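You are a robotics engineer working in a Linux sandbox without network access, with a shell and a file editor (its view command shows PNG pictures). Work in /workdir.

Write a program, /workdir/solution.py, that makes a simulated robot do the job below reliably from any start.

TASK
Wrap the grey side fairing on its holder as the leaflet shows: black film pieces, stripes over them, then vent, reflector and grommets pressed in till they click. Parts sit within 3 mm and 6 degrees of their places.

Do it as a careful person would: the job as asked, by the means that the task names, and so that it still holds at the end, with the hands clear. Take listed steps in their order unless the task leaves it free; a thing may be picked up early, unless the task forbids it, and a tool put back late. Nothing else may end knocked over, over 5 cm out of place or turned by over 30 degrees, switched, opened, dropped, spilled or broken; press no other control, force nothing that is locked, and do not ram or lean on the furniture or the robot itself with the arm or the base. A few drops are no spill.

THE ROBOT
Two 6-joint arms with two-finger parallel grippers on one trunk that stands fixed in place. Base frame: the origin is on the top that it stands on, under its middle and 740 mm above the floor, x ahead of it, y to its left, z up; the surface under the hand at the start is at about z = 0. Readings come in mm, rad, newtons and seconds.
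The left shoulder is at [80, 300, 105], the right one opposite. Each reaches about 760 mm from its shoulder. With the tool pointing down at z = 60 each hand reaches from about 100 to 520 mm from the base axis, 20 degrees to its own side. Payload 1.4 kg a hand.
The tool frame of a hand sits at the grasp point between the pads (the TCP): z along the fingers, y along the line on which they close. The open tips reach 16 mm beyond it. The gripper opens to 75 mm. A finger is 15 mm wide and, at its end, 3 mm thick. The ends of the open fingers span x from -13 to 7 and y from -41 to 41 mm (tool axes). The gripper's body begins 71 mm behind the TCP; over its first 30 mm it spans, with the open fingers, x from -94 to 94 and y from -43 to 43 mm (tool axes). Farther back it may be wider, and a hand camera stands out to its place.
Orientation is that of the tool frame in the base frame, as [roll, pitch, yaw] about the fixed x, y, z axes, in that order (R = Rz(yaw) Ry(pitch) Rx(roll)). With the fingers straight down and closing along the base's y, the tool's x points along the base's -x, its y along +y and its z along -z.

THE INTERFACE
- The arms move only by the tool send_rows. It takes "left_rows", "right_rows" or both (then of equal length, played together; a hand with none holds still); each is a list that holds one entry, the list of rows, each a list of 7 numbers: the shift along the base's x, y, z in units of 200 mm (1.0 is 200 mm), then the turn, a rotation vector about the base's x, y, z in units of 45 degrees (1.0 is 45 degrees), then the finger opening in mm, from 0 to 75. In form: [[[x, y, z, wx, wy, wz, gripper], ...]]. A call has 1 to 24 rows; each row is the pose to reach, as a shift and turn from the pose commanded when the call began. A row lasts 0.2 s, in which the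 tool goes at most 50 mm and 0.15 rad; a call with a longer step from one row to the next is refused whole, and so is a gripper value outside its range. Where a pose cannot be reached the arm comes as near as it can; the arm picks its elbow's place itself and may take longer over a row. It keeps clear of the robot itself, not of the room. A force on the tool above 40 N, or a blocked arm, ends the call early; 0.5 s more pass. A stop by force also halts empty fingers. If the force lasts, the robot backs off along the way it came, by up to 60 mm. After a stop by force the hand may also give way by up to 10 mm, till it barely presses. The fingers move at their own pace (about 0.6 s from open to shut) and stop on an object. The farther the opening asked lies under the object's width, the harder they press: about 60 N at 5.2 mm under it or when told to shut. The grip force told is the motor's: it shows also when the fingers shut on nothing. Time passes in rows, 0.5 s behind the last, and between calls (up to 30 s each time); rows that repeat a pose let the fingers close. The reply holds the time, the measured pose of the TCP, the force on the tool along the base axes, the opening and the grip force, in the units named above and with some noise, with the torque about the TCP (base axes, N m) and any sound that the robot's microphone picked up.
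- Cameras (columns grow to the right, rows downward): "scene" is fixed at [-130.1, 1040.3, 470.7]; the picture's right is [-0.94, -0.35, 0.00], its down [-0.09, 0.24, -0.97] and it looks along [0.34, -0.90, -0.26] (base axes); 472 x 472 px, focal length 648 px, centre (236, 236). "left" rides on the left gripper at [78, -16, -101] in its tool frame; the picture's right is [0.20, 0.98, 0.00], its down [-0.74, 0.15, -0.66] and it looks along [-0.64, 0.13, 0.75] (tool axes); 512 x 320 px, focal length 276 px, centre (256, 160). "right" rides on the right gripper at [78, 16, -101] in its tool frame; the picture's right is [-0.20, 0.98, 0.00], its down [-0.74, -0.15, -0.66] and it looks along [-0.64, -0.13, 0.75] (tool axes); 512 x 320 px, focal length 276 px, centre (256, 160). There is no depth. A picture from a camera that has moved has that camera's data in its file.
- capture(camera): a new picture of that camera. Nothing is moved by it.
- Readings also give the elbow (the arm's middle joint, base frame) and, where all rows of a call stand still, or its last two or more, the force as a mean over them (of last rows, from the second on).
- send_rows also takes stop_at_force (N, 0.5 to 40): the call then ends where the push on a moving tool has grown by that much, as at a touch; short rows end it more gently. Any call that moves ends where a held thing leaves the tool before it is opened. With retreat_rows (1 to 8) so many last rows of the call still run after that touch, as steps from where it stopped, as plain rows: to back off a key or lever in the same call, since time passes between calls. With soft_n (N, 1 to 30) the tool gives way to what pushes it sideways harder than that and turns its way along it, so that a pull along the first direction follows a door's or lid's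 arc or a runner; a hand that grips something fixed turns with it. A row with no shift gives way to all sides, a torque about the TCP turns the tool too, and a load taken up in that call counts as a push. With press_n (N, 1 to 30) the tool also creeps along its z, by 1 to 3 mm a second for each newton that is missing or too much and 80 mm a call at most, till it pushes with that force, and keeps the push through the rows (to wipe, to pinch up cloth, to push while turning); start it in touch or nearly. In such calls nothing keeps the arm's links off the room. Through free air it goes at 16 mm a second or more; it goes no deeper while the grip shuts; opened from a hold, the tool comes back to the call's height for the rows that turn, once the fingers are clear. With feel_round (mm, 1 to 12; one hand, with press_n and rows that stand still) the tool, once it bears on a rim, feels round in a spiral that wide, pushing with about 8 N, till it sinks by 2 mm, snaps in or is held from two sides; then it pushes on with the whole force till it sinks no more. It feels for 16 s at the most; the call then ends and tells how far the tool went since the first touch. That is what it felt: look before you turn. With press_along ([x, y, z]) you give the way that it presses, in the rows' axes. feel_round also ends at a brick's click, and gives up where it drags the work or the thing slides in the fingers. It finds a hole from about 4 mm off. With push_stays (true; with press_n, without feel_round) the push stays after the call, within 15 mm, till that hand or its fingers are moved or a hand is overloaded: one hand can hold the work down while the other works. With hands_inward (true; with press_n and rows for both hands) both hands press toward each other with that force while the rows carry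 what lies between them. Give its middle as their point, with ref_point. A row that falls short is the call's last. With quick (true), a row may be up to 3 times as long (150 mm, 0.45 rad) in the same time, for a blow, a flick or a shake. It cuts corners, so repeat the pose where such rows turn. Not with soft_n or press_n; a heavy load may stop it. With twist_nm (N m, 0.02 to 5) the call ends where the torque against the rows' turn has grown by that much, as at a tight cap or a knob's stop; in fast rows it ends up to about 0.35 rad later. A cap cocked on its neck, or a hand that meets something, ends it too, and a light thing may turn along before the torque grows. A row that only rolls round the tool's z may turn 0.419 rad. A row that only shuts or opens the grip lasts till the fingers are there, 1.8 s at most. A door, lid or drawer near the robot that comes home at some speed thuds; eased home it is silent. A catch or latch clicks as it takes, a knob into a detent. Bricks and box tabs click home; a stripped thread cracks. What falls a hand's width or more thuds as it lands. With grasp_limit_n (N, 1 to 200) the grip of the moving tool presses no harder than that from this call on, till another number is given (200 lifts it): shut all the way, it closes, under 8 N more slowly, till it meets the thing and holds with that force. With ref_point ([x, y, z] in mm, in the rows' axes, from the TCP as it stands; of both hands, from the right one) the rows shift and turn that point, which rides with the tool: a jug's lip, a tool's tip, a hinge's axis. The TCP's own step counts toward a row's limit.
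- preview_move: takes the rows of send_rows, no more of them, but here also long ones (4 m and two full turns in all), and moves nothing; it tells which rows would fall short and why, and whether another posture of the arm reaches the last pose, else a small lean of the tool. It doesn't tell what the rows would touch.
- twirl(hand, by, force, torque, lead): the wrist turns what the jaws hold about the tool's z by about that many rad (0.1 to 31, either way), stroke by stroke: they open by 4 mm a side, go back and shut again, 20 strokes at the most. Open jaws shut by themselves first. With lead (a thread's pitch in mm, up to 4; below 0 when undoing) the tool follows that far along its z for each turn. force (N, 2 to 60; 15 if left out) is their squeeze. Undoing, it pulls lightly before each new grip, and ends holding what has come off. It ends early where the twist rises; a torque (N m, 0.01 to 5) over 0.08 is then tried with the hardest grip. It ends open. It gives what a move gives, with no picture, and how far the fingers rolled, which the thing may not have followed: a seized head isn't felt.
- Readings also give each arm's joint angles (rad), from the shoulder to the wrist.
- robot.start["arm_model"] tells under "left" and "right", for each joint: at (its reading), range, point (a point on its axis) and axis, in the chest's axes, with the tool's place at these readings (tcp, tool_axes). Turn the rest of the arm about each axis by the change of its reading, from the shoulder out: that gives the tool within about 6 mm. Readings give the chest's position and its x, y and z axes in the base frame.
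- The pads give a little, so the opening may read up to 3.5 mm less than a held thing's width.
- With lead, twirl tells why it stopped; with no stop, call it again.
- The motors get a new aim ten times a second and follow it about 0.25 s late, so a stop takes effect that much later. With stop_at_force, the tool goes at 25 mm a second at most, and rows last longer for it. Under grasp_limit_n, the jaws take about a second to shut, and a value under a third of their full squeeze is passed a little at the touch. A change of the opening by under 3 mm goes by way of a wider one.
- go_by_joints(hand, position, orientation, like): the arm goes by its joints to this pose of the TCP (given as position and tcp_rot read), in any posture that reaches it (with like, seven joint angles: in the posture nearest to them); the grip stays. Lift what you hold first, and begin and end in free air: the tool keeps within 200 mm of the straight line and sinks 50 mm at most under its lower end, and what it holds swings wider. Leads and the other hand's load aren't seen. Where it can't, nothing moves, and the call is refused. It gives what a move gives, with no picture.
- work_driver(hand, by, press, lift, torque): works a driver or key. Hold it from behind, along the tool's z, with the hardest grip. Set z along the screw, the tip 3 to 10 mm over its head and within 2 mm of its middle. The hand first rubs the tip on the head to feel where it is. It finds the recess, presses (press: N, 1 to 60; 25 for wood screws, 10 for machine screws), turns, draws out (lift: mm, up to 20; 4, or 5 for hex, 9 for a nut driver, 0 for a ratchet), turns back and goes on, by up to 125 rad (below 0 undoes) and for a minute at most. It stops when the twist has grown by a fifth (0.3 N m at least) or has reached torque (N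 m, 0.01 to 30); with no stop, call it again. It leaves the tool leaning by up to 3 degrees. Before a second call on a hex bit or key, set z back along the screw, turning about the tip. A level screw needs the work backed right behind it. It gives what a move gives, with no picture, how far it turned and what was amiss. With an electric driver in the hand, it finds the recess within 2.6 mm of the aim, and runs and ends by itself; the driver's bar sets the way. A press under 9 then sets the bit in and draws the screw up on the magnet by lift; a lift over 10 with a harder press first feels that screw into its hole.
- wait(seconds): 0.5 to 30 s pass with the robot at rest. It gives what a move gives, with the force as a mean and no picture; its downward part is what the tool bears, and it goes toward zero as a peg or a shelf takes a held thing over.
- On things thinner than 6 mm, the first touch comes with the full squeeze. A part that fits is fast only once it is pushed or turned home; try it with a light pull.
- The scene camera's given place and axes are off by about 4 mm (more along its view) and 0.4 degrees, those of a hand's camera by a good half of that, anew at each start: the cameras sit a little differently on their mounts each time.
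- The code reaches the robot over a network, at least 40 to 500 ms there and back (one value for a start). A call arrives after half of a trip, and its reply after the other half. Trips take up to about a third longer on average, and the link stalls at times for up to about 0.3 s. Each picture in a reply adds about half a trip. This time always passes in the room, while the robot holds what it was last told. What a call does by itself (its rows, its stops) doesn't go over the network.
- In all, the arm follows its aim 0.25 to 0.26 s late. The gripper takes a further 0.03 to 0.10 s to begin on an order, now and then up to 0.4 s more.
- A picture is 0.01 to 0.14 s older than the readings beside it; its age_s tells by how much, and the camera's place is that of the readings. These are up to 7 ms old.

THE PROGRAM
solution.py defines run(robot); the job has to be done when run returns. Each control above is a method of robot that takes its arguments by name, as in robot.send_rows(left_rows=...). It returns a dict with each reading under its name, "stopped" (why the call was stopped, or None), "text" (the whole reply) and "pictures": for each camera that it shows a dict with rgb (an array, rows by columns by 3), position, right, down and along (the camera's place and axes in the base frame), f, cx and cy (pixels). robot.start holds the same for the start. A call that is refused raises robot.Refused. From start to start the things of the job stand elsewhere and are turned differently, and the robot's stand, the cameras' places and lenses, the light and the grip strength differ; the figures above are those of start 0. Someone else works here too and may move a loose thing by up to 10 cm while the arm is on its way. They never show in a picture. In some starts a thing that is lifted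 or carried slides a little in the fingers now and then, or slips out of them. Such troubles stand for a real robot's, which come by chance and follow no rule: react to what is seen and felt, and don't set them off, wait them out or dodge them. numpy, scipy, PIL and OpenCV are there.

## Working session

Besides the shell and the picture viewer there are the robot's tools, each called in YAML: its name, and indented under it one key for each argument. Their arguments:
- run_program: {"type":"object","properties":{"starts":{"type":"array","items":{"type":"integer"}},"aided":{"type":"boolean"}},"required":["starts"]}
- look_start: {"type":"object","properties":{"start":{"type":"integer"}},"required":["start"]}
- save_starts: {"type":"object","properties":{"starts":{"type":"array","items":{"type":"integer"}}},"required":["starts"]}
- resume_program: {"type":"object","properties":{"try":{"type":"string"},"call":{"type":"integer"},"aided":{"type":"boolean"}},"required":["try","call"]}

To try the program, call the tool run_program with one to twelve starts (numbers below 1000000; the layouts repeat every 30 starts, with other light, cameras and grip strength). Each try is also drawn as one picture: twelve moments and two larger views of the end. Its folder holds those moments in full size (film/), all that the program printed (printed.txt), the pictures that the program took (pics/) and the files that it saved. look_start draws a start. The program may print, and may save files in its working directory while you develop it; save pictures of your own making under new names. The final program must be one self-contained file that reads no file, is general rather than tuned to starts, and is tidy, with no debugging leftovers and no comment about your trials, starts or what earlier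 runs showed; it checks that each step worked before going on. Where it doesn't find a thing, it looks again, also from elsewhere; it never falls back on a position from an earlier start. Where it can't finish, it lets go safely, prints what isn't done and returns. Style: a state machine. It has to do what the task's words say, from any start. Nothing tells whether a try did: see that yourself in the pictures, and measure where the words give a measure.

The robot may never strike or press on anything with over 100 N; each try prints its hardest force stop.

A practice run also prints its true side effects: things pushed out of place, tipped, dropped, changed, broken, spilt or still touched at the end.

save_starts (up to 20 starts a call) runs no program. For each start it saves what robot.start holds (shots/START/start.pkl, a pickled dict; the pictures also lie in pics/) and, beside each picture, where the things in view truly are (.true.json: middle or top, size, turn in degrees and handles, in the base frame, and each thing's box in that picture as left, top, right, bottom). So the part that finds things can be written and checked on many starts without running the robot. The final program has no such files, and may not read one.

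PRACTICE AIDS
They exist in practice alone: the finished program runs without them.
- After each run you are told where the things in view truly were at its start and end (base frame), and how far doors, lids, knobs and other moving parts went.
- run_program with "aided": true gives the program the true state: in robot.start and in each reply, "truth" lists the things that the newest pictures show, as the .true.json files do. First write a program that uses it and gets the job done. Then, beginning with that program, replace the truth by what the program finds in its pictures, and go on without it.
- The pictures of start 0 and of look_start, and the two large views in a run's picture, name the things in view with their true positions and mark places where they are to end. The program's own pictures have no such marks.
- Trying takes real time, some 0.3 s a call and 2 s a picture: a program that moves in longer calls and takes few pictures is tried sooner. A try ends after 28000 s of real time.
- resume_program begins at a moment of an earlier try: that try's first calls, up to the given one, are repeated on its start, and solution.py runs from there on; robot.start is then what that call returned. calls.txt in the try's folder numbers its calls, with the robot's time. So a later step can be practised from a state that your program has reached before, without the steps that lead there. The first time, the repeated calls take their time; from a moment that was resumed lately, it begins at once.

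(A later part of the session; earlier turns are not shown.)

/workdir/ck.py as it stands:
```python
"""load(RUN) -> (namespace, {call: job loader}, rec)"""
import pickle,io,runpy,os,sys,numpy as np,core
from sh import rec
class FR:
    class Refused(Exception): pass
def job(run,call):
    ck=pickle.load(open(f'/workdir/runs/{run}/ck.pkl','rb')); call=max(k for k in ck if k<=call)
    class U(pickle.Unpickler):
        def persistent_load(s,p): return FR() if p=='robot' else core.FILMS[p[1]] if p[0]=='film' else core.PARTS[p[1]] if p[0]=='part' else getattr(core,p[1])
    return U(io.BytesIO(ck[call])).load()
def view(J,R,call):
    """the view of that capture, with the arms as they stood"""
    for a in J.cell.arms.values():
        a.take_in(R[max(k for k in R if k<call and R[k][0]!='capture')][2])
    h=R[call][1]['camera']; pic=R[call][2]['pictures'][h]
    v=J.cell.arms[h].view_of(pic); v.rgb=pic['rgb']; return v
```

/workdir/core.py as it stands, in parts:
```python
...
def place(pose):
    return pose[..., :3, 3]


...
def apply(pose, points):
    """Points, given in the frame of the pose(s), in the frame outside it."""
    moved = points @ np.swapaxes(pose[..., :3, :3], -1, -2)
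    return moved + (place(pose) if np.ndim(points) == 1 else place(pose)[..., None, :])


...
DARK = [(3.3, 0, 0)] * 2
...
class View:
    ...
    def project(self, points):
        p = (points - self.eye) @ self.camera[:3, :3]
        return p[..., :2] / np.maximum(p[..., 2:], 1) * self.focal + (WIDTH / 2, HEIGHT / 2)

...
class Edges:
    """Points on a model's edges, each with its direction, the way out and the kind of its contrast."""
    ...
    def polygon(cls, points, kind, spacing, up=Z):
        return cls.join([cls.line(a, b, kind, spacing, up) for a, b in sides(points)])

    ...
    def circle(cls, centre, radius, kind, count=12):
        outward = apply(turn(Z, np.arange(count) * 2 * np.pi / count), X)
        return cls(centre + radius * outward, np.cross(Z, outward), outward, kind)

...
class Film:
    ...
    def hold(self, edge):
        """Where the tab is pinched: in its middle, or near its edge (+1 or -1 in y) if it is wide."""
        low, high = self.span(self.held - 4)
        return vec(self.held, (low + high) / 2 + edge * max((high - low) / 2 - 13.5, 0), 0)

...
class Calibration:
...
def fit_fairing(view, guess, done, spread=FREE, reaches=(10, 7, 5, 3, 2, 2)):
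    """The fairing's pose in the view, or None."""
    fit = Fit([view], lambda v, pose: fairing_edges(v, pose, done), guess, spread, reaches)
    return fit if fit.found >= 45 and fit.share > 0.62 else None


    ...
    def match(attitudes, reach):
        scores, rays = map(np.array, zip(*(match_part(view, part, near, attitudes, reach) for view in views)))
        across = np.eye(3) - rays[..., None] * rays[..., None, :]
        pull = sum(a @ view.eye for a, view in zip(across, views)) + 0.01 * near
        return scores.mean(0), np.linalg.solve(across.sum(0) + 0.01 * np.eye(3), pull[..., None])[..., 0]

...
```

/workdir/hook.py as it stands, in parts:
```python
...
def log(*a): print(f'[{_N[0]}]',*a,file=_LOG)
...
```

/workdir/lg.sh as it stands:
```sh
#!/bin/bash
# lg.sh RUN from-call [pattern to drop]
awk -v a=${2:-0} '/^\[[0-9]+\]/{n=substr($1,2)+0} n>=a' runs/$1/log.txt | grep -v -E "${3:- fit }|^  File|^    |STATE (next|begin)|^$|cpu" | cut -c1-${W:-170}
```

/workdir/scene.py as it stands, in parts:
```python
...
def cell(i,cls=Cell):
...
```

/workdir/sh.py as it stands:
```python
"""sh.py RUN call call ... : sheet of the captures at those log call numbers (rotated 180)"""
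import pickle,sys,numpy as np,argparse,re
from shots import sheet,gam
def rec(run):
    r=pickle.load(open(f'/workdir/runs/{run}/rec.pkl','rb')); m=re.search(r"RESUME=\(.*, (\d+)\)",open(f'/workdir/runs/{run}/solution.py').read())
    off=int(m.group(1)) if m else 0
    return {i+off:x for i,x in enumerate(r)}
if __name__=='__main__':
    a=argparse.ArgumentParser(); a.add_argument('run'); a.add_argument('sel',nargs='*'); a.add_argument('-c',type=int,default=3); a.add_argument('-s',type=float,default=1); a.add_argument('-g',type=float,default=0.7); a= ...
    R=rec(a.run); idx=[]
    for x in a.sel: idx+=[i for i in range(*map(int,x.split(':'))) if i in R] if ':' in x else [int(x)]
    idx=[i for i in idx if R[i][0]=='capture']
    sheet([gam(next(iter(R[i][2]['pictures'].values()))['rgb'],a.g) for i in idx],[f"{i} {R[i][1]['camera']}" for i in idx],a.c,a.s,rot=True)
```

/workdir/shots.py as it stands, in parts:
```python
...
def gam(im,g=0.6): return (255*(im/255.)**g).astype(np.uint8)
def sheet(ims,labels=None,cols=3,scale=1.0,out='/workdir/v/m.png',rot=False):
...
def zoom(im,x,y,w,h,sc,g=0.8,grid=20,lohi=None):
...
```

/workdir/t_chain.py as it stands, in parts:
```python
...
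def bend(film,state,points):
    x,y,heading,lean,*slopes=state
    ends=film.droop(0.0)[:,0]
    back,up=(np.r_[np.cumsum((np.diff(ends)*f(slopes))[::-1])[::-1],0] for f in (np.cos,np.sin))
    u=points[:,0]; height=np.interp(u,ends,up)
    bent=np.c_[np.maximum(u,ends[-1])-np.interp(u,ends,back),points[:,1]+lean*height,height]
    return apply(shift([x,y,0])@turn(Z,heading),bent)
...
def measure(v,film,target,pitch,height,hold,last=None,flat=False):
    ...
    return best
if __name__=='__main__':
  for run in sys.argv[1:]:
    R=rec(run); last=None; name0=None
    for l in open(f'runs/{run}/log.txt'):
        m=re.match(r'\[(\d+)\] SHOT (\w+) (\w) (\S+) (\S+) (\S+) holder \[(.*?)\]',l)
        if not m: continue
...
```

```bash
cd /workdir && python3 t_chain.py 034_start61 034_start67 034_start82 | grep -E "^==|^A 0.[753]|^A 0  |^B 0.[21]|^B 0  |^C 0.5|^C 0  |^[LOR]" | cut -c1-130; python3 t_chain.py 034_start9 034_start37 034_start48 | grep -E "^==|^[AC] 0.[5]|^[AC] 0  |^[LR]" | cut -c1-130
```

```text
== 034_start61 pointed hold [-21.8   5.9]
A 0.7 F 85/85 tip [ 1.7 -0.6] tab-holder [ 2.4 -0.5  0.5] hy -0.1 hd 0.3 lean 0.4 [43 39 41]
A 0.5 F 86/86 tip [ 1.4 -1.1] tab-holder [ 0.9  0.9 -0.4] hy -0.8 hd -1.1 lean 0.4 [45 33 26]
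A 0.3 F 86/86 tip [ 1.3 -1.1] tab-holder [1.9 0.7 0.5] hy -1.0 hd -1.0 lean -0.3 [47 27 14]
A 0   F 85/85 tip [0.8 0.5] tab-holder [1.4 1.2 0.3] hy -0.1 hd -1.0 lean -1.9 [50 14  1]
B 0.2 F 85/86 tip [ 1.3 -3. ] tab-holder [ 1.  -0.5 -1.1] hy -2.4 hd -0.5 lean -1.0 [48 22  7]
B 0.1 F 85/85 tip [1. 1.] tab-holder [-0.1 -0.1 -1.6] hy 1.3 hd -0.5 lean -0.8 [49 19  4]
B 0   F 85/85 tip [ 1.2 -3.6] tab-holder [ 0.1 -0.4 -0.9] hy -3.2 hd -0.1 lean -0.7 [50 13  1]
C 0.5 F 86/86 tip [ 1.3 -0.5] tab-holder [-0.5  0.2 -1.5] hy 0.1 hd -0.8 lean 0.4 [45 33 25]
C 0   F 86/86 tip [ 1.4 -0.4] tab-holder [ 0.5 -0.5 -0.8] hy 0.6 hd -0.6 lean -0.4 [50 15  1]
L Non F 85/85 tip [ 1.3 -0.5] tab-holder [ 0.4 -0.  -0.3] hy 0.1 hd -0.7 lean -0.8 [50 13  0]
O Non F 85/85 tip [ 1.4 -0.4] tab-holder [ 0.7  0.3 -0.7] hy -0.3 hd -0.5 lean -0.6 [50 11  0]
R Non F 85/87 tip [ 1.3 -0.5] tab-holder [ 16.1  -1.2 -40.4] hy 1.4 hd -0.7 lean -0.3 [0 1 1]
== 034_start61 short hold [-14.7  18. ]
A 0.7 F 44/60 tip [1.5 1.1] tab-holder [3.1 1.8 2.8] hy -0.5 hd 0.0 lean 0.5 [46 41 44]
A 0.5 F 42/60 tip [1.6 0.9] tab-holder [3.2 1.2 3.3] hy 0.8 hd -1.2 lean 1.0 [50 37 31]
A 0.3 F 42/61 tip [1.4 1.1] tab-holder [2.1 1.4 1.6] hy 0.7 hd -1.2 lean 0.6 [50 33 17]
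A 0   F 45/62 tip [1.5 0.7] tab-holder [0.8 1.4 0.7] hy -0.7 hd -0.1 lean -0.3 [50 26 -1]
B 0.2 F 31/63 tip [ 5.5 -2.4] tab-holder [7.1 1.5 2.6] hy -2.4 hd -2.0 lean 0.3 [50 29 14]
B 0.1 F 49/62 tip [1.3 0.8] tab-holder [ 1.9 -1.8  3.7] hy 3.9 hd -1.5 lean 0.6 [50 26  9]
B 0   F 39/63 tip [1.5 0.5] tab-holder [2.  4.2 0.2] hy -3.1 hd -1.0 lean -0.4 [50 24  2]
C 0.5 F 46/65 tip [  0.9 -11.4] tab-holder [ 2.1 -6.6  0.6] hy 0.5 hd -8.0 lean 0.6 [50 35 27]
C 0   F 46/65 tip [-0.6 -8.3] tab-holder [ 0.6 -4.   1.9] hy -0.9 hd -4.5 lean 0.9 [50 24  4]
L Non F 46/64 tip [-1.1 -7.5] tab-holder [ 0.6 -4.   1.6] hy -0.0 hd -4.5 lean 0.7 [50 25  2]
O Non F 63/64 tip [-1.  -6.9] tab-holder [ 2.1 -3.2  3.5] hy 0.7 hd -6.0 lean -0.0 [50 22  7]
R Non F 23/67 tip [ 5.5 -2.1] tab-holder [ 19.1  -7.  -39. ] hy 4.9 hd 0.1 lean -0.0 [0 0 0]
== 034_start67 pointed hold [-21.8   5.9]
A 0.7 F 85/85 tip [ 1.6 -0.7] tab-holder [-0.6 -0.3 -1.6] hy -0.3 hd -0.3 lean -0.2 [38 36 35]
A 0.5 F 85/85 tip [-0.9  0.8] tab-holder [-3.4  0.9 -3.3] hy 0.3 hd -0.5 lean -0.1 [40 31 20]
A 0.3 F 85/85 tip [0.3 0.5] tab-holder [-1.9  1.1 -1.7] hy 0.3 hd -1.2 lean -0.7 [42 26 12]
A 0   F 85/85 tip [ 1.4 -0. ] tab-holder [-0.5  0.9  0.5] hy -0.4 hd -1.2 lean -2.5 [45 15  3]
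B 0.2 F 85/85 tip [-1.7 -3.3] tab-holder [-3.   1.  -2.6] hy -4.0 hd -0.7 lean -1.1 [43 21  4]
B 0.1 F 84/85 tip [-1.  -2.9] tab-holder [-2.  -2.4 -2. ] hy 0.1 hd -0.9 lean -1.1 [44 17  1]
B 0   F 83/85 tip [-1.1 -3. ] tab-holder [-2.1  1.2 -1.8] hy -3.6 hd -0.9 lean -1.5 [45 12 -1]
C 0.5 F 85/85 tip [ 1.5 -0.4] tab-holder [0.4 0.4 0.6] hy -0.6 hd -0.7 lean -0.8 [40 32 27]
C 0   F 83/85 tip [ 1.4 -1.4] tab-holder [ 1.   0.4 -2.3] hy -1.2 hd -0.9 lean -1.5 [45 14  0]
L Non F 85/85 tip [ 1.5 -1.1] tab-holder [ 1.2  1.  -1.1] hy -1.5 hd -0.8 lean -1.0 [45 13  1]
O Non F 83/83 tip [ 1.5 -0.8] tab-holder [-0.8  0.4 -1.8] hy -0.7 hd -0.8 lean -0.6 [45 15  1]
R Non F 81/87 tip [-3.6 -1. ] tab-holder [ 14.4   5.1 -35.9] hy -5.5 hd -0.5 lean -0.1 [0 1 1]
== 034_start67 short hold [-14.7  18. ]
A 0.7 F 37/67 tip [1.4 1.8] tab-holder [2.  0.9 0.5] hy 0.7 hd -0.7 lean -1.6 [38 36 31]
A 0.5 F 36/67 tip [1.5 1.6] tab-holder [ 1.6  1.2 -0.4] hy 0.0 hd -0.4 lean -1.5 [40 32 24]
A 0.3 F 39/67 tip [1.5 1.3] tab-holder [2.1 1.5 0.1] hy -0.3 hd -0.2 lean -1.0 [42 28 16]
A 0   F 43/67 tip [1.4 0.9] tab-holder [ 1.4  1.7 -0.1] hy 0.2 hd -1.2 lean 0.7 [45 21  4]
B 0.2 F 40/67 tip [1.6 0.9] tab-holder [2.3 5.1 0.3] hy -2.9 hd -2.0 lean -0.3 [43 27  9]
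B 0.1 F 43/67 tip [1.7 2.3] tab-holder [ 1.1 -1.5  1.5] hy 1.6 hd 3.1 lean 0.0 [44 25  9]
B 0   F 42/67 tip [1.4 1.1] tab-holder [1.6 5.1 0.2] hy -3.3 hd -0.9 lean 0.3 [45 22  3]
C 0.5 F 36/67 tip [ 1.8 -0.2] tab-holder [ 3.2  3.  -0.1] hy 0.8 hd -5.5 lean 0.9 [40 31 23]
C 0   F 42/67 tip [1.4 0.9] tab-holder [1.3 2.2 0.5] hy -0.3 hd -1.2 lean 0.3 [45 22  3]
L Non F 42/67 tip [1.4 0.9] tab-holder [2.1 2.5 0.3] hy -0.6 hd -1.3 lean 0.3 [45 22  4]
O Non F 54/67 tip [ 6.9 -7.6] tab-holder [ 9.  -3.4  0.9] hy -1.1 hd -5.1 lean -2.3 [45 22  6]
R Non F 25/67 tip [0.4 1.8] tab-holder [ 15.5 -13.3 -35.8] hy 15.1 hd -0.0 lean -0.0 [0 0 0]
== 034_start82 pointed hold [-21.8   5.9]
A 0.7 F 86/86 tip [1.4 0.2] tab-holder [-0.1  0.  -0.7] hy 0.2 hd -0.4 lean -0.4 [38 37 30]
A 0.5 F 86/86 tip [0.2 0.8] tab-holder [-1.4  0.4 -1.4] hy 0.2 hd 0.1 lean -0.3 [40 31 21]
A 0.3 F 86/86 tip [1.3 0.6] tab-holder [ 0.2 -1.  -1.9] hy 1.5 hd -0.2 lean -0.7 [40 25 11]
A 0   F 86/86 tip [ 1.5 -0.1] tab-holder [ 0.5 -0.6 -0.9] hy 1.0 hd -0.8 lean -1.4 [40 13  1]
B 0.2 F 87/87 tip [ 1.1 -2. ] tab-holder [ 0.2  0.1 -0.8] hy -2.2 hd -0.3 lean -1.4 [40 21  5]
B 0.1 F 86/86 tip [ 1.6 -1.1] tab-holder [ 1.5 -2.5 -0.5] hy 1.1 hd -0.2 lean -1.4 [40 18  3]
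B 0   F 86/86 tip [ 1.5 -1.2] tab-holder [0.6 0.8 0.1] hy -1.9 hd -0.4 lean -1.5 [40 12  1]
C 0.5 F 87/87 tip [ 1.6 -1.6] tab-holder [ 0.4 -0.8 -1.4] hy -0.7 hd -0.2 lean -0.2 [40 31 23]
C 0   F 86/86 tip [ 0.7 -1.5] tab-holder [ 0.2 -1.5 -1.9] hy -0.3 hd -0.0 lean -1.1 [40 14 -1]
L Non F 86/86 tip [ 0.8 -1.6] tab-holder [-0.2 -1.2 -1.8] hy -0.4 hd -0.1 lean -0.8 [45  8  0]
O Non F 84/86 tip [ 2.7 -1.8] tab-holder [ 1.8 -1.5  1.2] hy 0.7 hd -1.7 lean -2.5 [44 18  2]
R Non F 30/87 tip [-0.2 -2. ] tab-holder [ 17.6  -2.  -36.9] hy 0.2 hd -0.2 lean 0.0 [0 0 0]
== 034_start82 short hold [-14.7  18. ]
A 0.7 F 24/67 tip [ 3.9 -1.2] tab-holder [3.7 0.8 0.6] hy -0.7 hd -2.0 lean -0.4 [35 33 30]
A 0.5 F 23/67 tip [ 3.8 -1.1] tab-holder [4.7 0.4 1.5] hy -0.1 hd -2.1 lean -0.1 [35 28 23]
A 0.3 F 25/67 tip [ 3.5 -0.8] tab-holder [ 4.4 -0.5  2.9] hy 1.1 hd -1.8 lean 0.1 [37 25 16]
A 0   F 30/67 tip [1.9 0.4] tab-holder [1.9 0.5 1.6] hy 0.6 hd -0.9 lean 0.1 [40 18  4]
B 0.2 F 26/67 tip [ 3.2 -0.5] tab-holder [2.6 3.  0.3] hy -2.3 hd -1.7 lean -0.3 [38 23 12]
B 0.1 F 26/67 tip [ 2.4 -0. ] tab-holder [ 1.4 -1.8  0.6] hy 2.8 hd -1.3 lean 0.1 [39 20  7]
B 0   F 30/67 tip [2.  0.4] tab-holder [0.9 3.3 0.4] hy -2.2 hd -0.9 lean 0.0 [40 18  4]
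C 0.5 F 26/67 tip [ 3.6 -1. ] tab-holder [ 4.1 -0.9  1.5] hy 1.4 hd -2.2 lean -0.4 [35 28 22]
C 0   F 31/67 tip [2.1 0.4] tab-holder [ 0.1  1.6 -0.2] hy -0.6 hd -0.8 lean 0.2 [40 18  4]
L Non F 30/67 tip [1.9 0.4] tab-holder [1.5 1.8 0.3] hy -0.7 hd -1.0 lean 0.1 [40 18  4]
O Non F 66/67 tip [-5.7 -6.4] tab-holder [-3.8 -2.6  2.7] hy -0.4 hd -4.6 lean 0.1 [40 22  7]
R Non F 26/67 tip [0.4 1.9] tab-holder [ 18.3  -8.4 -32.9] hy 10.0 hd 0.4 lean -0.0 [0 0 0]
== 034_start9 long hold [-66.9   1.7]
A 0.5 - 133/141 tip [ 1.1 -8.1] tab-holder [-1.7 -1.6 -3.8] hy -1.2 hd -1.7 lean 1.2 [35 56 53 44 33 18  8]
A 0   F 143/155 tip [-0.1 -9.8] tab-holder [-0.6 -3.6 -4.5] hy -1.5 hd -1.7 lean 1.1 [35 37 21  6  0 -1 -1]
C 0.5 - 132/141 tip [  4.1 -11.1] tab-holder [ 1.6 -3.9 -4.1] hy -1.1 hd -1.9 lean 1.5 [35 56 53 45 33 18  8]
C 0   F 146/157 tip [  4.3 -10.9] tab-holder [ 3.8 -3.8 -3.4] hy -1.4 hd -1.7 lean 3.0 [35 36 20  6  1  0  0]
L Non F 147/157 tip [  4.4 -10.8] tab-holder [ 2.  -3.9 -6.4] hy -2.2 hd -1.8 lean 0.6 [35  6  0 -1 -1 -1 -1]
R Non F 136/157 tip [  4.3 -10.7] tab-holder [ 24.9   4.6 -32.2] hy -11.0 hd -1.6 lean 0.0 [ 0  0 -1 -1 -1 -1 -1]
== 034_start9 teal hold [-35.   0.]
A 0.5 F 83/83 tip [ 0.7 -6.9] tab-holder [ 1.9 -2.8  1.8] hy -1.7 hd -1.3 lean 1.0 [35 36 33 29]
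A 0   F 69/81 tip [-0.6 -6.9] tab-holder [-0.3 -3.   0.1] hy -1.2 hd -1.8 lean 0.4 [35 23 10  0]
C 0.5 F 83/83 tip [ 0.9 -8.1] tab-holder [ 1.8 -3.1  1.7] hy -2.2 hd -1.6 lean 1.0 [35 36 33 29]
C 0   F 69/81 tip [ 0.1 -8.5] tab-holder [ 0.1 -3.5 -0.1] hy -2.5 hd -1.6 lean 0.4 [35 23 10  0]
L Non F 83/83 tip [ 0.2 -8. ] tab-holder [-1.4 -3.7 -2.5] hy -3.2 hd -0.8 lean -0.3 [35 11  0  0]
R Non F 86/86 tip [-0.4  0. ] tab-holder [ 22.1   0.5 -30.7] hy -2.8 hd 1.5 lean 0.0 [0 0 0 0]
== 034_start37 tapered hold [-62.2  -4.7]
A 0.5 F 128/137 tip [1.3 2.2] tab-holder [-1.2  0.5  1.4] hy 2.4 hd -0.1 lean 0.4 [35 55 51 42 31 22 11]
A 0   F 123/142 tip [0.1 2.7] tab-holder [0.2 1.6 2.6] hy 1.4 hd -0.6 lean -2.2 [35 33 22 11  1  0  0]
C 0.5 F 129/137 tip [2.2 1.2] tab-holder [-0.5  2.3  0.2] hy 1.7 hd -0.7 lean 1.1 [35 55 52 42 32 21 10]
C 0   F 117/142 tip [2.1 2.8] tab-holder [1.9 2.6 3.5] hy 1.2 hd -1.1 lean -3.1 [35 34 22 11  0  0  0]
L Non F 122/142 tip [2.1 3.4] tab-holder [-2.2  4.1 -0.4] hy -0.3 hd -0.3 lean -1.3 [35 11  4  0  0  0  0]
R Non F 130/146 tip [1.9 3.5] tab-holder [ 25.    1.7 -26.9] hy 1.3 hd 0.2 lean 0.0 [0 0 0 0 0 0 0]
== 034_start37 red hold [-24.   0.]
A 0.5 F 60/60 tip [ 3.7 -1.9] tab-holder [ 3.4 -0.2  3.5] hy 0.8 hd -2.8 lean -0.4 [35 31 27]
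A 0   F 59/59 tip [ 2.1 -1.3] tab-holder [1.7 0.3 3. ] hy 0.5 hd -2.1 lean -0.2 [35 16  4]
C 0.5 F 61/61 tip [ 3.9 -3.5] tab-holder [ 4.6 -1.5  3.7] hy 0.7 hd -2.9 lean -0.2 [35 31 26]
C 0   F 60/60 tip [ 2.8 -2.7] tab-holder [ 2.8 -0.7  2.4] hy 0.8 hd -2.7 lean -0.6 [35 15  4]
L Non F 54/59 tip [ 2.6 -2.6] tab-holder [0.7 1.2 0.7] hy -0.8 hd -2.9 lean -0.2 [35  8  0]
R Non F 64/64 tip [1.3 1. ] tab-holder [ 24.6   8.1 -28.9] hy 1.2 hd -7.5 lean 0.0 [0 0 0]
== 034_start48 tapered hold [-62.2  -4.7]
A 0.5 F 136/140 tip [ 3.5 -2.2] tab-holder [ 0.4 -1.1 -3.3] hy 0.8 hd -0.8 lean 0.2 [35 52 51 42 31 22 11]
A 0   F 142/144 tip [ 0.1 -1.7] tab-holder [ 0.4 -2.  -3.2] hy 1.1 hd -0.7 lean -1.9 [35 35 23  8 -1  0  0]
C 0.5 F 137/141 tip [ 6.1 -2.3] tab-holder [ 2.7 -0.9 -3.1] hy 1.0 hd -1.9 lean -0.9 [35 53 51 41 30 22  9]
C 0   F 144/144 tip [ 3.4 -2.4] tab-holder [ 2.9 -1.9 -2.3] hy 0.7 hd -1.1 lean -3.1 [35 34 21  6 -1  0  0]
L Non F 140/144 tip [ 3.4 -2.5] tab-holder [ 1.4 -0.7 -3.3] hy 1.1 hd -1.3 lean -1.4 [35 11  3  0  0  0  0]
R Non F 146/146 tip [ 3.3 -2.2] tab-holder [ 25.    8.8 -28.9] hy -9.3 hd -0.7 lean 0.1 [0 0 0 0 0 0 0]
```

```bash
cd /workdir && cat > t_ov.py <<'E'
import sys,re
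from t_chain import *
from shots import sheet,gam
import cv2
def overlay(v,pts_list,centre,half=70,sc=4):
    c=v.project(centre); x0,y0=int(c[0]-half),int(c[1]-half)
    im=cv2.copyMakeBorder(gam(v.rgb,0.6),200,200,200,200,cv2.BORDER_CONSTANT)[y0+200:y0+200+2*half,x0+200:x0+200+2*half]
    im=cv2.resize(im,None,fx=sc,fy=sc,interpolation=cv2.INTER_CUBIC)
    for pts,col in pts_list:
        for u in (v.project(pts)-(x0,y0))*sc: cv2.circle(im,(int(u[0]),int(u[1])),1,col,-1)
    return im
if __name__=='__main__':
  ims=[];names=[]
  for arg in sys.argv[1:]:
    run,name0,sel=arg.split(':'); R=rec(run)
    for l in open(f'runs/{run}/log.txt'):
        m=re.match(r'\[(\d+)\] SHOT (\w+) (\w) (\S+) (\S+) (\S+) holder \[(.*?)\]',l)
        if not m: continue
        call,name,tag,share,pitch,h,hp=m.groups(); call=int(call)
        if name!=name0 or (tag+share).replace('None','') not in sel.split(','): continue
        J=job(run,call); w=J.work; film=w.film; hold=film.hold(w.edge); v=view(J,R,call)
        ff=fit_fairing(v,J.cell.fairing,J.cell.done,reaches=(7,5,3,2,2)); F=ff.pose if ff else J.cell.fairing
        st,found,seen,cov=measure(v,film,F@film.target,float(pitch),float(h),hold,None,tag=='R')
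        pts=Edges.polygon(film.outline,DARK,3).points
        ims.append(overlay(v,[(apply(F@film.target,bend(film,st,pts)),(255,0,0))],place(F@film.target)+10*Z,55)); names.append(f'{run[9:]} {tag}{share} {found}/{seen}')
  sheet(ims,names,4,1,rot=True)
E
python3 t_ov.py 034_start61:short:A0.7,A0,L,O 034_start67:short:A0.7,A0,L,O 034_start82:short:A0.7,A0,L,O 034_start67:pointed:A0.7,A0.5,L,R
```

```text
(no output)
```

View /workdir/v/m.png

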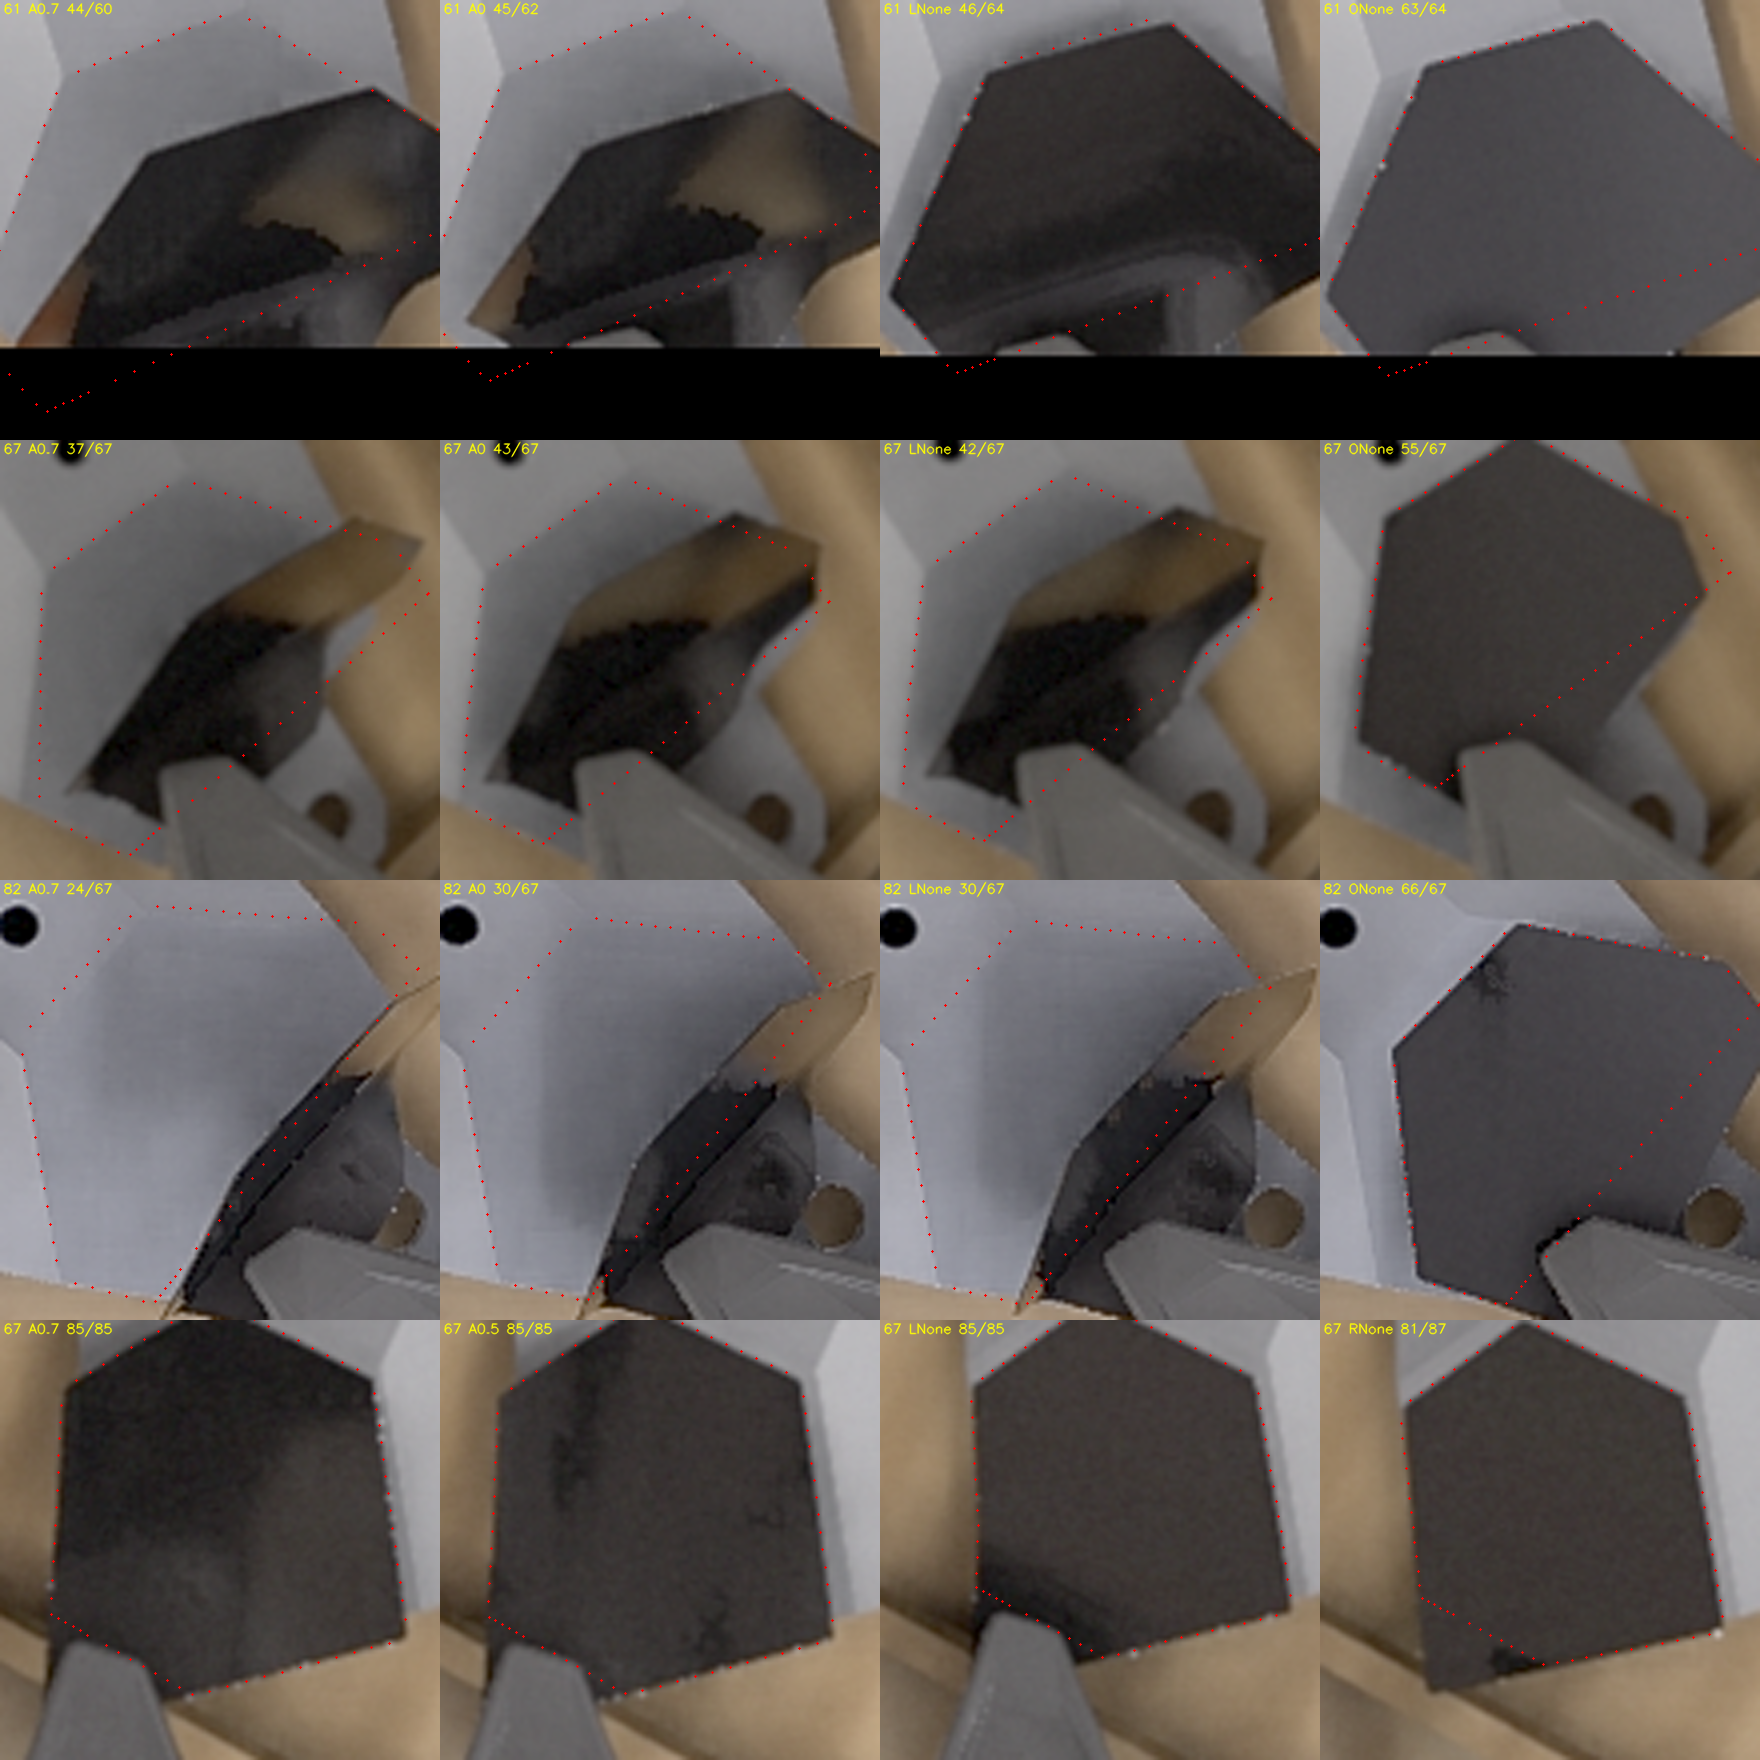

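```bash
cd /workdir && python3 - <<'E'
from sh import *
from shots import zoom
ims=[];names=[]
for run in ('034_start61','034_start67','034_start82','034_start5','034_start42','034_start37'):
    R=rec(run)
    for l in open(f'runs/{run}/log.txt'):
        m=re.match(r'\[(\d+)\] lags',l)
        if m:
            c=int(m.group(1)); im=np.ascontiguousarray(next(iter(R[c][2]['pictures'].values()))['rgb'][::-1,::-1])
            ims.append(zoom(im,166,130,180,150,2,0.6,0)); names.append(f'{run[9:]} {c}')
sheet(ims,names,4,1.25)
E
```

```text
(no output)
```

View /workdir/v/m.png

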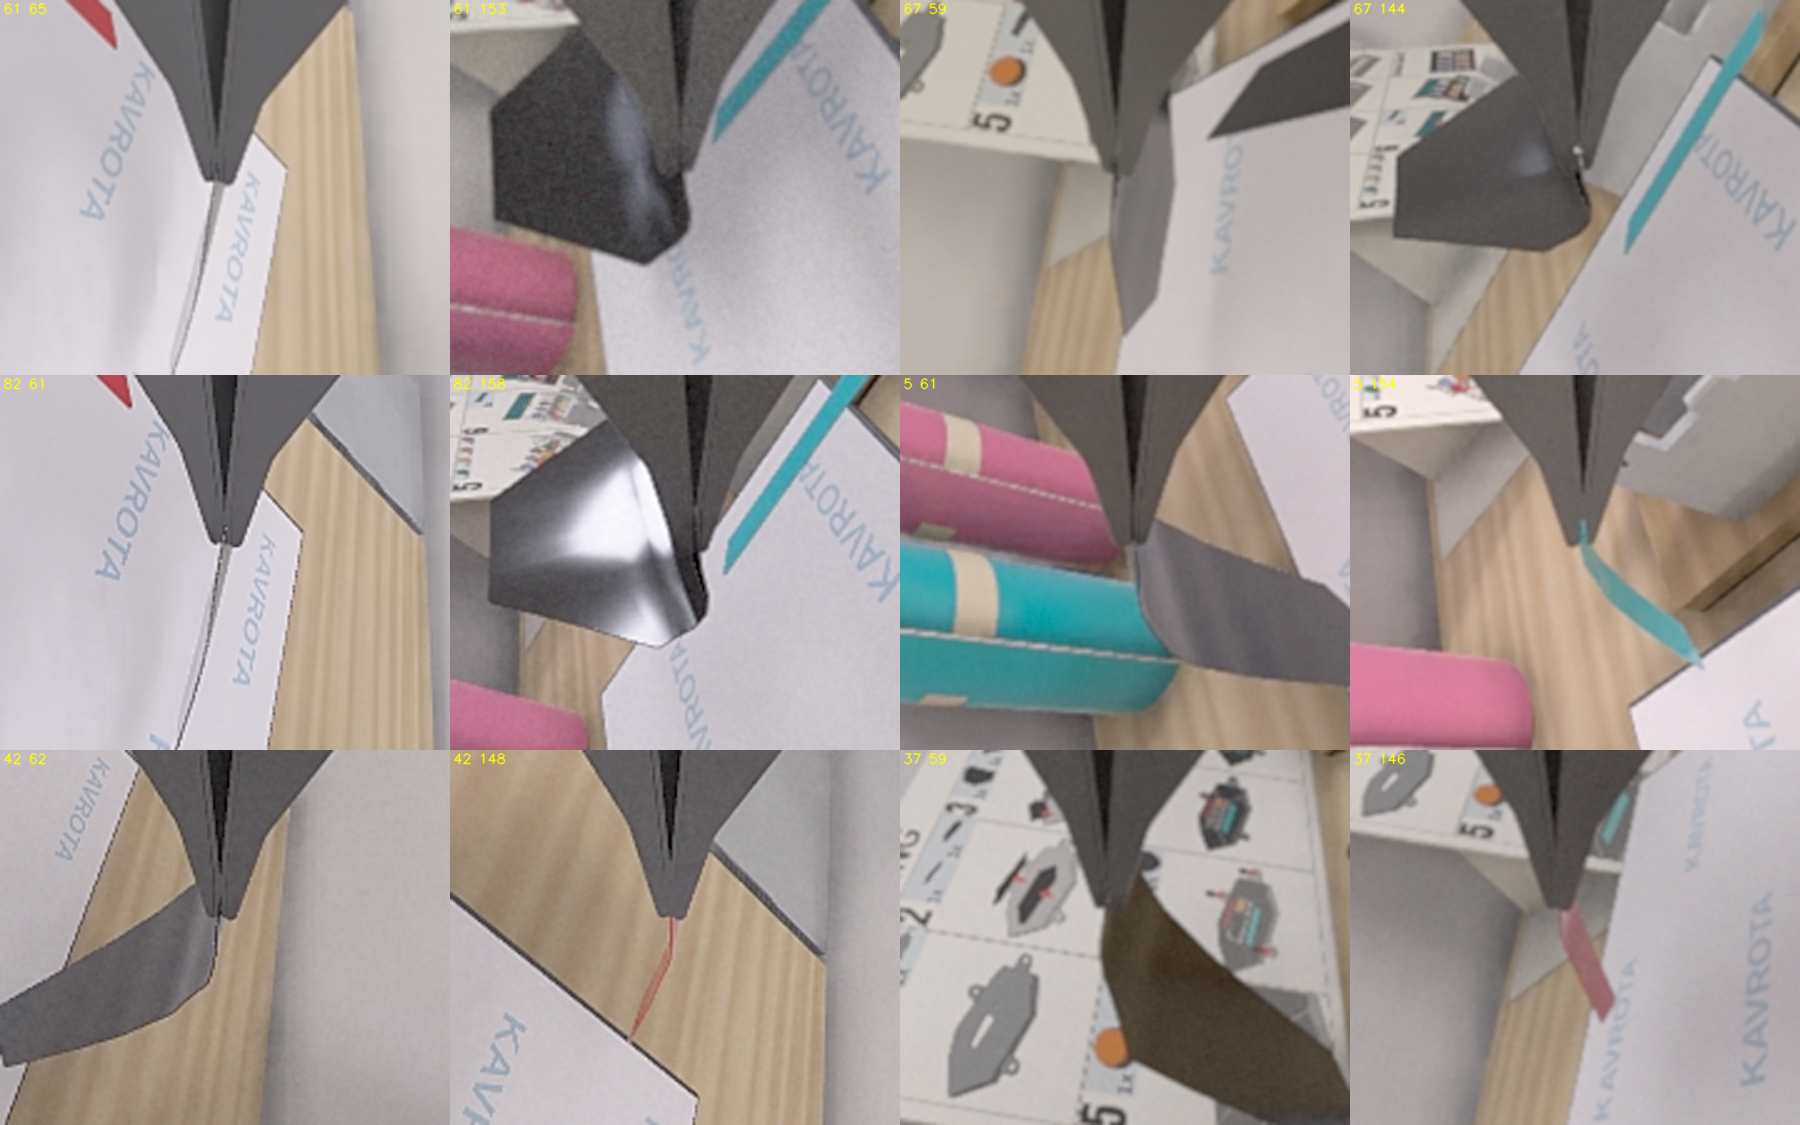

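```bash
cd /workdir && cat rd.py; python3 rd.py 034_start5 52 58; python3 rd.py 034_start82 148 154; python3 rd.py 034_start3 54 64; python3 rd.py 034_start30 54 64;  python3 rd.py 034_start48 129 135
```

```text
"""rd.py RUN a b : readings per call"""
import sys,numpy as np
from sh import rec
np.set_printoptions(precision=1,suppress=True,linewidth=200)
R=rec(sys.argv[1])
for i in range(int(sys.argv[2]),int(sys.argv[3])):
    if i not in R: continue
    n,k,o=R[i]
    if n=='capture': print(i,n,k); continue
    hs=[h for h in ('left','right') if h+'_rows' in k or k.get('hand')==h] or ['left','right']
    for h in hs: print(i,n[:4],h,len(k.get(h+'_rows',[[]])[0]),'t',o['t'],np.array(o[h+'_position']),'F',np.array(o[h+'_ft_force']),'op',o[h+'_opening'],o[h+'_gripper_force'],{a:b for a,b in k.items() if 'rows' not in a and a!='press_along'},o['stopped'] or '')
52 send right 6 t 103.1 [ 331.3 -320.2   89.6] F [ 0.1 -0.7  0. ] op 43.9 0.0 {} 
53 send right 3 t 104.4 [ 330.5 -322.1   91.7] F [0.3 0.5 0.4] op 43.9 0.0 {} 
54 send right 2 t 105.6 [ 330.3 -322.4   91.1] F [ 0.5  0.3 -0.2] op 6.0 0.0 {} 
55 send right 2 t 106.5 [ 331.8 -321.8   93.6] F [ 0.5 -0.3  0.4] op 0.5 2.9 {} stopped in row 1 (right hand): the force on the tool passed its limit at 40 N (the readings are from after the stop); the commanded pose is now the measured one
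56 send right 3 t 107.7 [ 339.1 -321.3  101. ] F [-0.3 -0.1 -1. ] op 0.5 2.4 {} 
57 send right 4 t 109.2 [ 348.5 -321.5  113.9] F [-1.1  0.2 -0.6] op 0.5 2.1 {} 
148 send right 4 t 255.4 [ 337.1 -353.   107.1] F [ 0.2 -0.1  0.8] op 44.0 0.1 {} 
149 capture {'camera': 'right'}
150 send right 7 t 258.2 [ 360.1 -365.6   82.7] F [-1.2  0.4  1.4] op 44.0 0.0 {} 
151 send right 2 t 259.3 [ 356.7 -365.    78.9] F [-2.1  1.1  1.1] op 6.0 0.1 {} stopped in row 1 (right hand): the force on the tool passed its limit at 40 N (the readings are from after the stop); the commanded pose is now the measured one
152 send right 2 t 260.8 [ 358.5 -364.6   82. ] F [-3.6  0.1  2.4] op 0.3 41.4 {} 
153 send right 9 t 263.6 [ 366.8 -370.4   89.4] F [-0.5  0.4  1.7] op 0.3 41.2 {} 
54 capture {'camera': 'right'}
55 send right 6 t 119.5 [ 360.2 -256.5   93. ] F [0.  0.1 0.2] op 43.9 0.0 {} 
56 send right 2 t 120.9 [ 359.1 -256.1   91. ] F [-0.7  0.5  0.6] op 5.8 0.1 {} 
57 send right 2 t 122.2 [ 360.3 -256.    93.5] F [-3.1  2.7  0. ] op 0.2 55.1 {} 
58 send right 3 t 123.6 [ 361.8 -255.4   93.6] F [-9.8  0.1  1.3] op 0.2 54.7 {} 
59 send right 3 t 124.9 [ 363.2 -254.6   94.9] F [-4.9 -1.6 -0.9] op 0.2 55.6 {} 
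60 send right 4 t 126.5 [ 365.7 -256.    96.9] F [-8.2  1.2 -1.2] op 0.2 54.8 {} 
61 send right 16 t 130.4 [ 360.5 -254.5   94.9] F [ 3.7 -0.8  0. ] op 0.2 55.2 {} 
62 send right 2 t 131.9 [ 363.1 -256.3   98.6] F [0.  0.1 0.4] op 43.7 0.1 {} 
63 send right 4 t 133.5 [ 335.7 -256.9  112.4] F [0.6 0.8 0.4] op 43.7 0.1 {} 
54 capture {'camera': 'left'}
55 send left 7 t 100.6 [194.1 119.8  89.2] F [-0.5  0.4  0.9] op 44.0 0.0 {} 
56 send left 2 t 101.8 [193.6 119.7  88.3] F [-0.5  0.1  0.1] op 6.0 0.1 {} 
57 send left 2 t 102.9 [193.6 119.4  88.3] F [0.  0.1 0.1] op 0.0 45.8 {} 
58 send left 3 t 104.1 [201.8 117.  100.6] F [ 0.5 -1.9 -0.5] op 0.0 46.2 {} 
59 send left 3 t 105.3 [210.2 115.1 114. ] F [-0.7  0.7 -0.3] op 0.0 45.8 {} 
60 send left 3 t 106.4 [220.7 113.4 126.5] F [ 0.   0.6 -0.7] op 0.0 45.7 {} 
61 send left 3 t 107.6 [230.9 111.3 141. ] F [-0.1  1.6 -1.4] op 0.0 45.4 {} 
62 send left 14 t 111.1 [285.5 100.5 232.6] F [-0.1 -2.3  1.5] op 0.0 46.2 {} 
63 capture {'camera': 'left'}
129 send left 22 t 210.6 [316.3 378.7 215.2] F [-1.9 -1.3 -1.9] op 7.9 0.0 {} 
130 send right 6 t 212.6 [ 367.9 -121.5   71.2] F [ 1.5  0.2 -1.3] op 0.0 44.7 {} 
131 send right 3 t 213.9 [ 363.1 -121.4   60.8] F [ 0.6 -0.3  0.2] op 0.0 44.3 {} 
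132 send right 24 t 219.4 [346.4 -62.9  67.1] F [-0.5  0.1  0.3] op 0.0 44.7 {} 
133 send right 24 t 224.8 [347.4  -5.8  66.9] F [ 0.  -0.3 -0.2] op 0.0 44.6 {} 
134 send right 10 t 227.4 [352.8  22.4  57.1] F [ 0.9 -0.3  0.5] op 0.0 0.0 {} stopped in row 10 (right hand): the force on the tool passed its limit at 40 N (the readings are from after the stop); the commanded pose is now the measured one
```

```bash
cd /workdir && W=200 ./lg.sh 034_start70 0 "xxxx" | tail -32; python3 - <<'E'
from sh import *
ims=[];names=[]
for run,calls in (('034_start3',(54,)),('034_start30',(54,63)),('034_start5',(51,)),('034_start82',(148,)),('034_start42',(140,))):
    R=rec(run)
    for c in calls:
        while R[c][0]!='capture': c-=1
        ims.append(gam(next(iter(R[c][2]['pictures'].values()))['rgb'],0.7)); names.append(f'{run[9:]} {c}')
sheet(ims,names,3,1.2,rot=True)
E
```

```text
[0] cwd /workdir/runs/034_start70
[0] STATE survey  t 0.0
[5]    fit fit_fairing 214/278 [-15.61  -9.55  14.52  -3.57  -4.86  -5.01]
[7]    fit fit_fairing 220/246 [ 0.59 -5.11 -3.48  0.12  0.64  0.02]
[9]    fit fit_fairing 167/265 [-0.3   0.59  0.25  0.52 -0.53 -0.12]
[11]    fit fit_fairing 234/261 [-0.   -0.09 -0.33 -0.01 -0.07  0.13]
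[13]    fit fit_fairing 173/249 [ 0.28 -0.34 -0.65  0.08  0.03  0.04]
[15]    fit fit_fairing 169/218 [-0.11 -0.98  0.53 -0.21  0.14 -0.09]
[17]    fit fit_fairing 214/240 [-0.18  0.12  0.51 -0.13 -0.1  -0.  ]
[19]    fit fit_fairing 233/259 [-0.22 -0.03  0.12  0.15  0.01  0.1 ]
[21]    fit fit_fairing 227/257 [ 1.04 -1.95 -0.05  0.05 -0.04 -0.24]
[21]    fit calibrate 1344/1607 [ 1.15 -0.44  0.92 -0.    0.    0.  ]
[24]    fit fit_fairing 87/218 [ 12.33 -22.68  26.94  -2.29   3.28   1.55]
[24]    fit fit_fairing 184/230 [-6.21  5.63 -5.63 -2.79 -2.3   1.32]
[26]    fit fit_fairing 209/261 [ 2.66 -1.47 -1.78 -0.22 -0.07  0.02]
[28]    fit fit_fairing 156/179 [ 6.92  4.02  1.35  0.14 -0.15  0.07]
[30]    fit fit_fairing 209/252 [ 0.15  1.46 -1.3  -0.15 -0.11 -0.18]
[32]    fit fit_fairing 206/253 [-3.08 -1.64  0.16 -0.36  0.14  0.16]
[34]    fit fit_fairing 173/197 [ 2.66 -0.1  -0.43 -0.3   0.23  0.2 ]
[36]    fit fit_fairing 192/243 [-3.17 -1.69 -1.51  0.03  0.13 -0.15]
[38]    fit fit_fairing 215/256 [ 1.02 -0.34  0.13  0.03 -0.15 -0.35]
[40]    fit fit_fairing 209/251 [-0.93 -0.48  0.62 -0.19 -0.12  0.12]
[40]    fit calibrate 1457/1762 [ 3.46  3.11 -4.74  0.   -0.    0.  ]
[40] Traceback (most recent call last):
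<run_path>.Trouble: the right arm finds no place to wait
```

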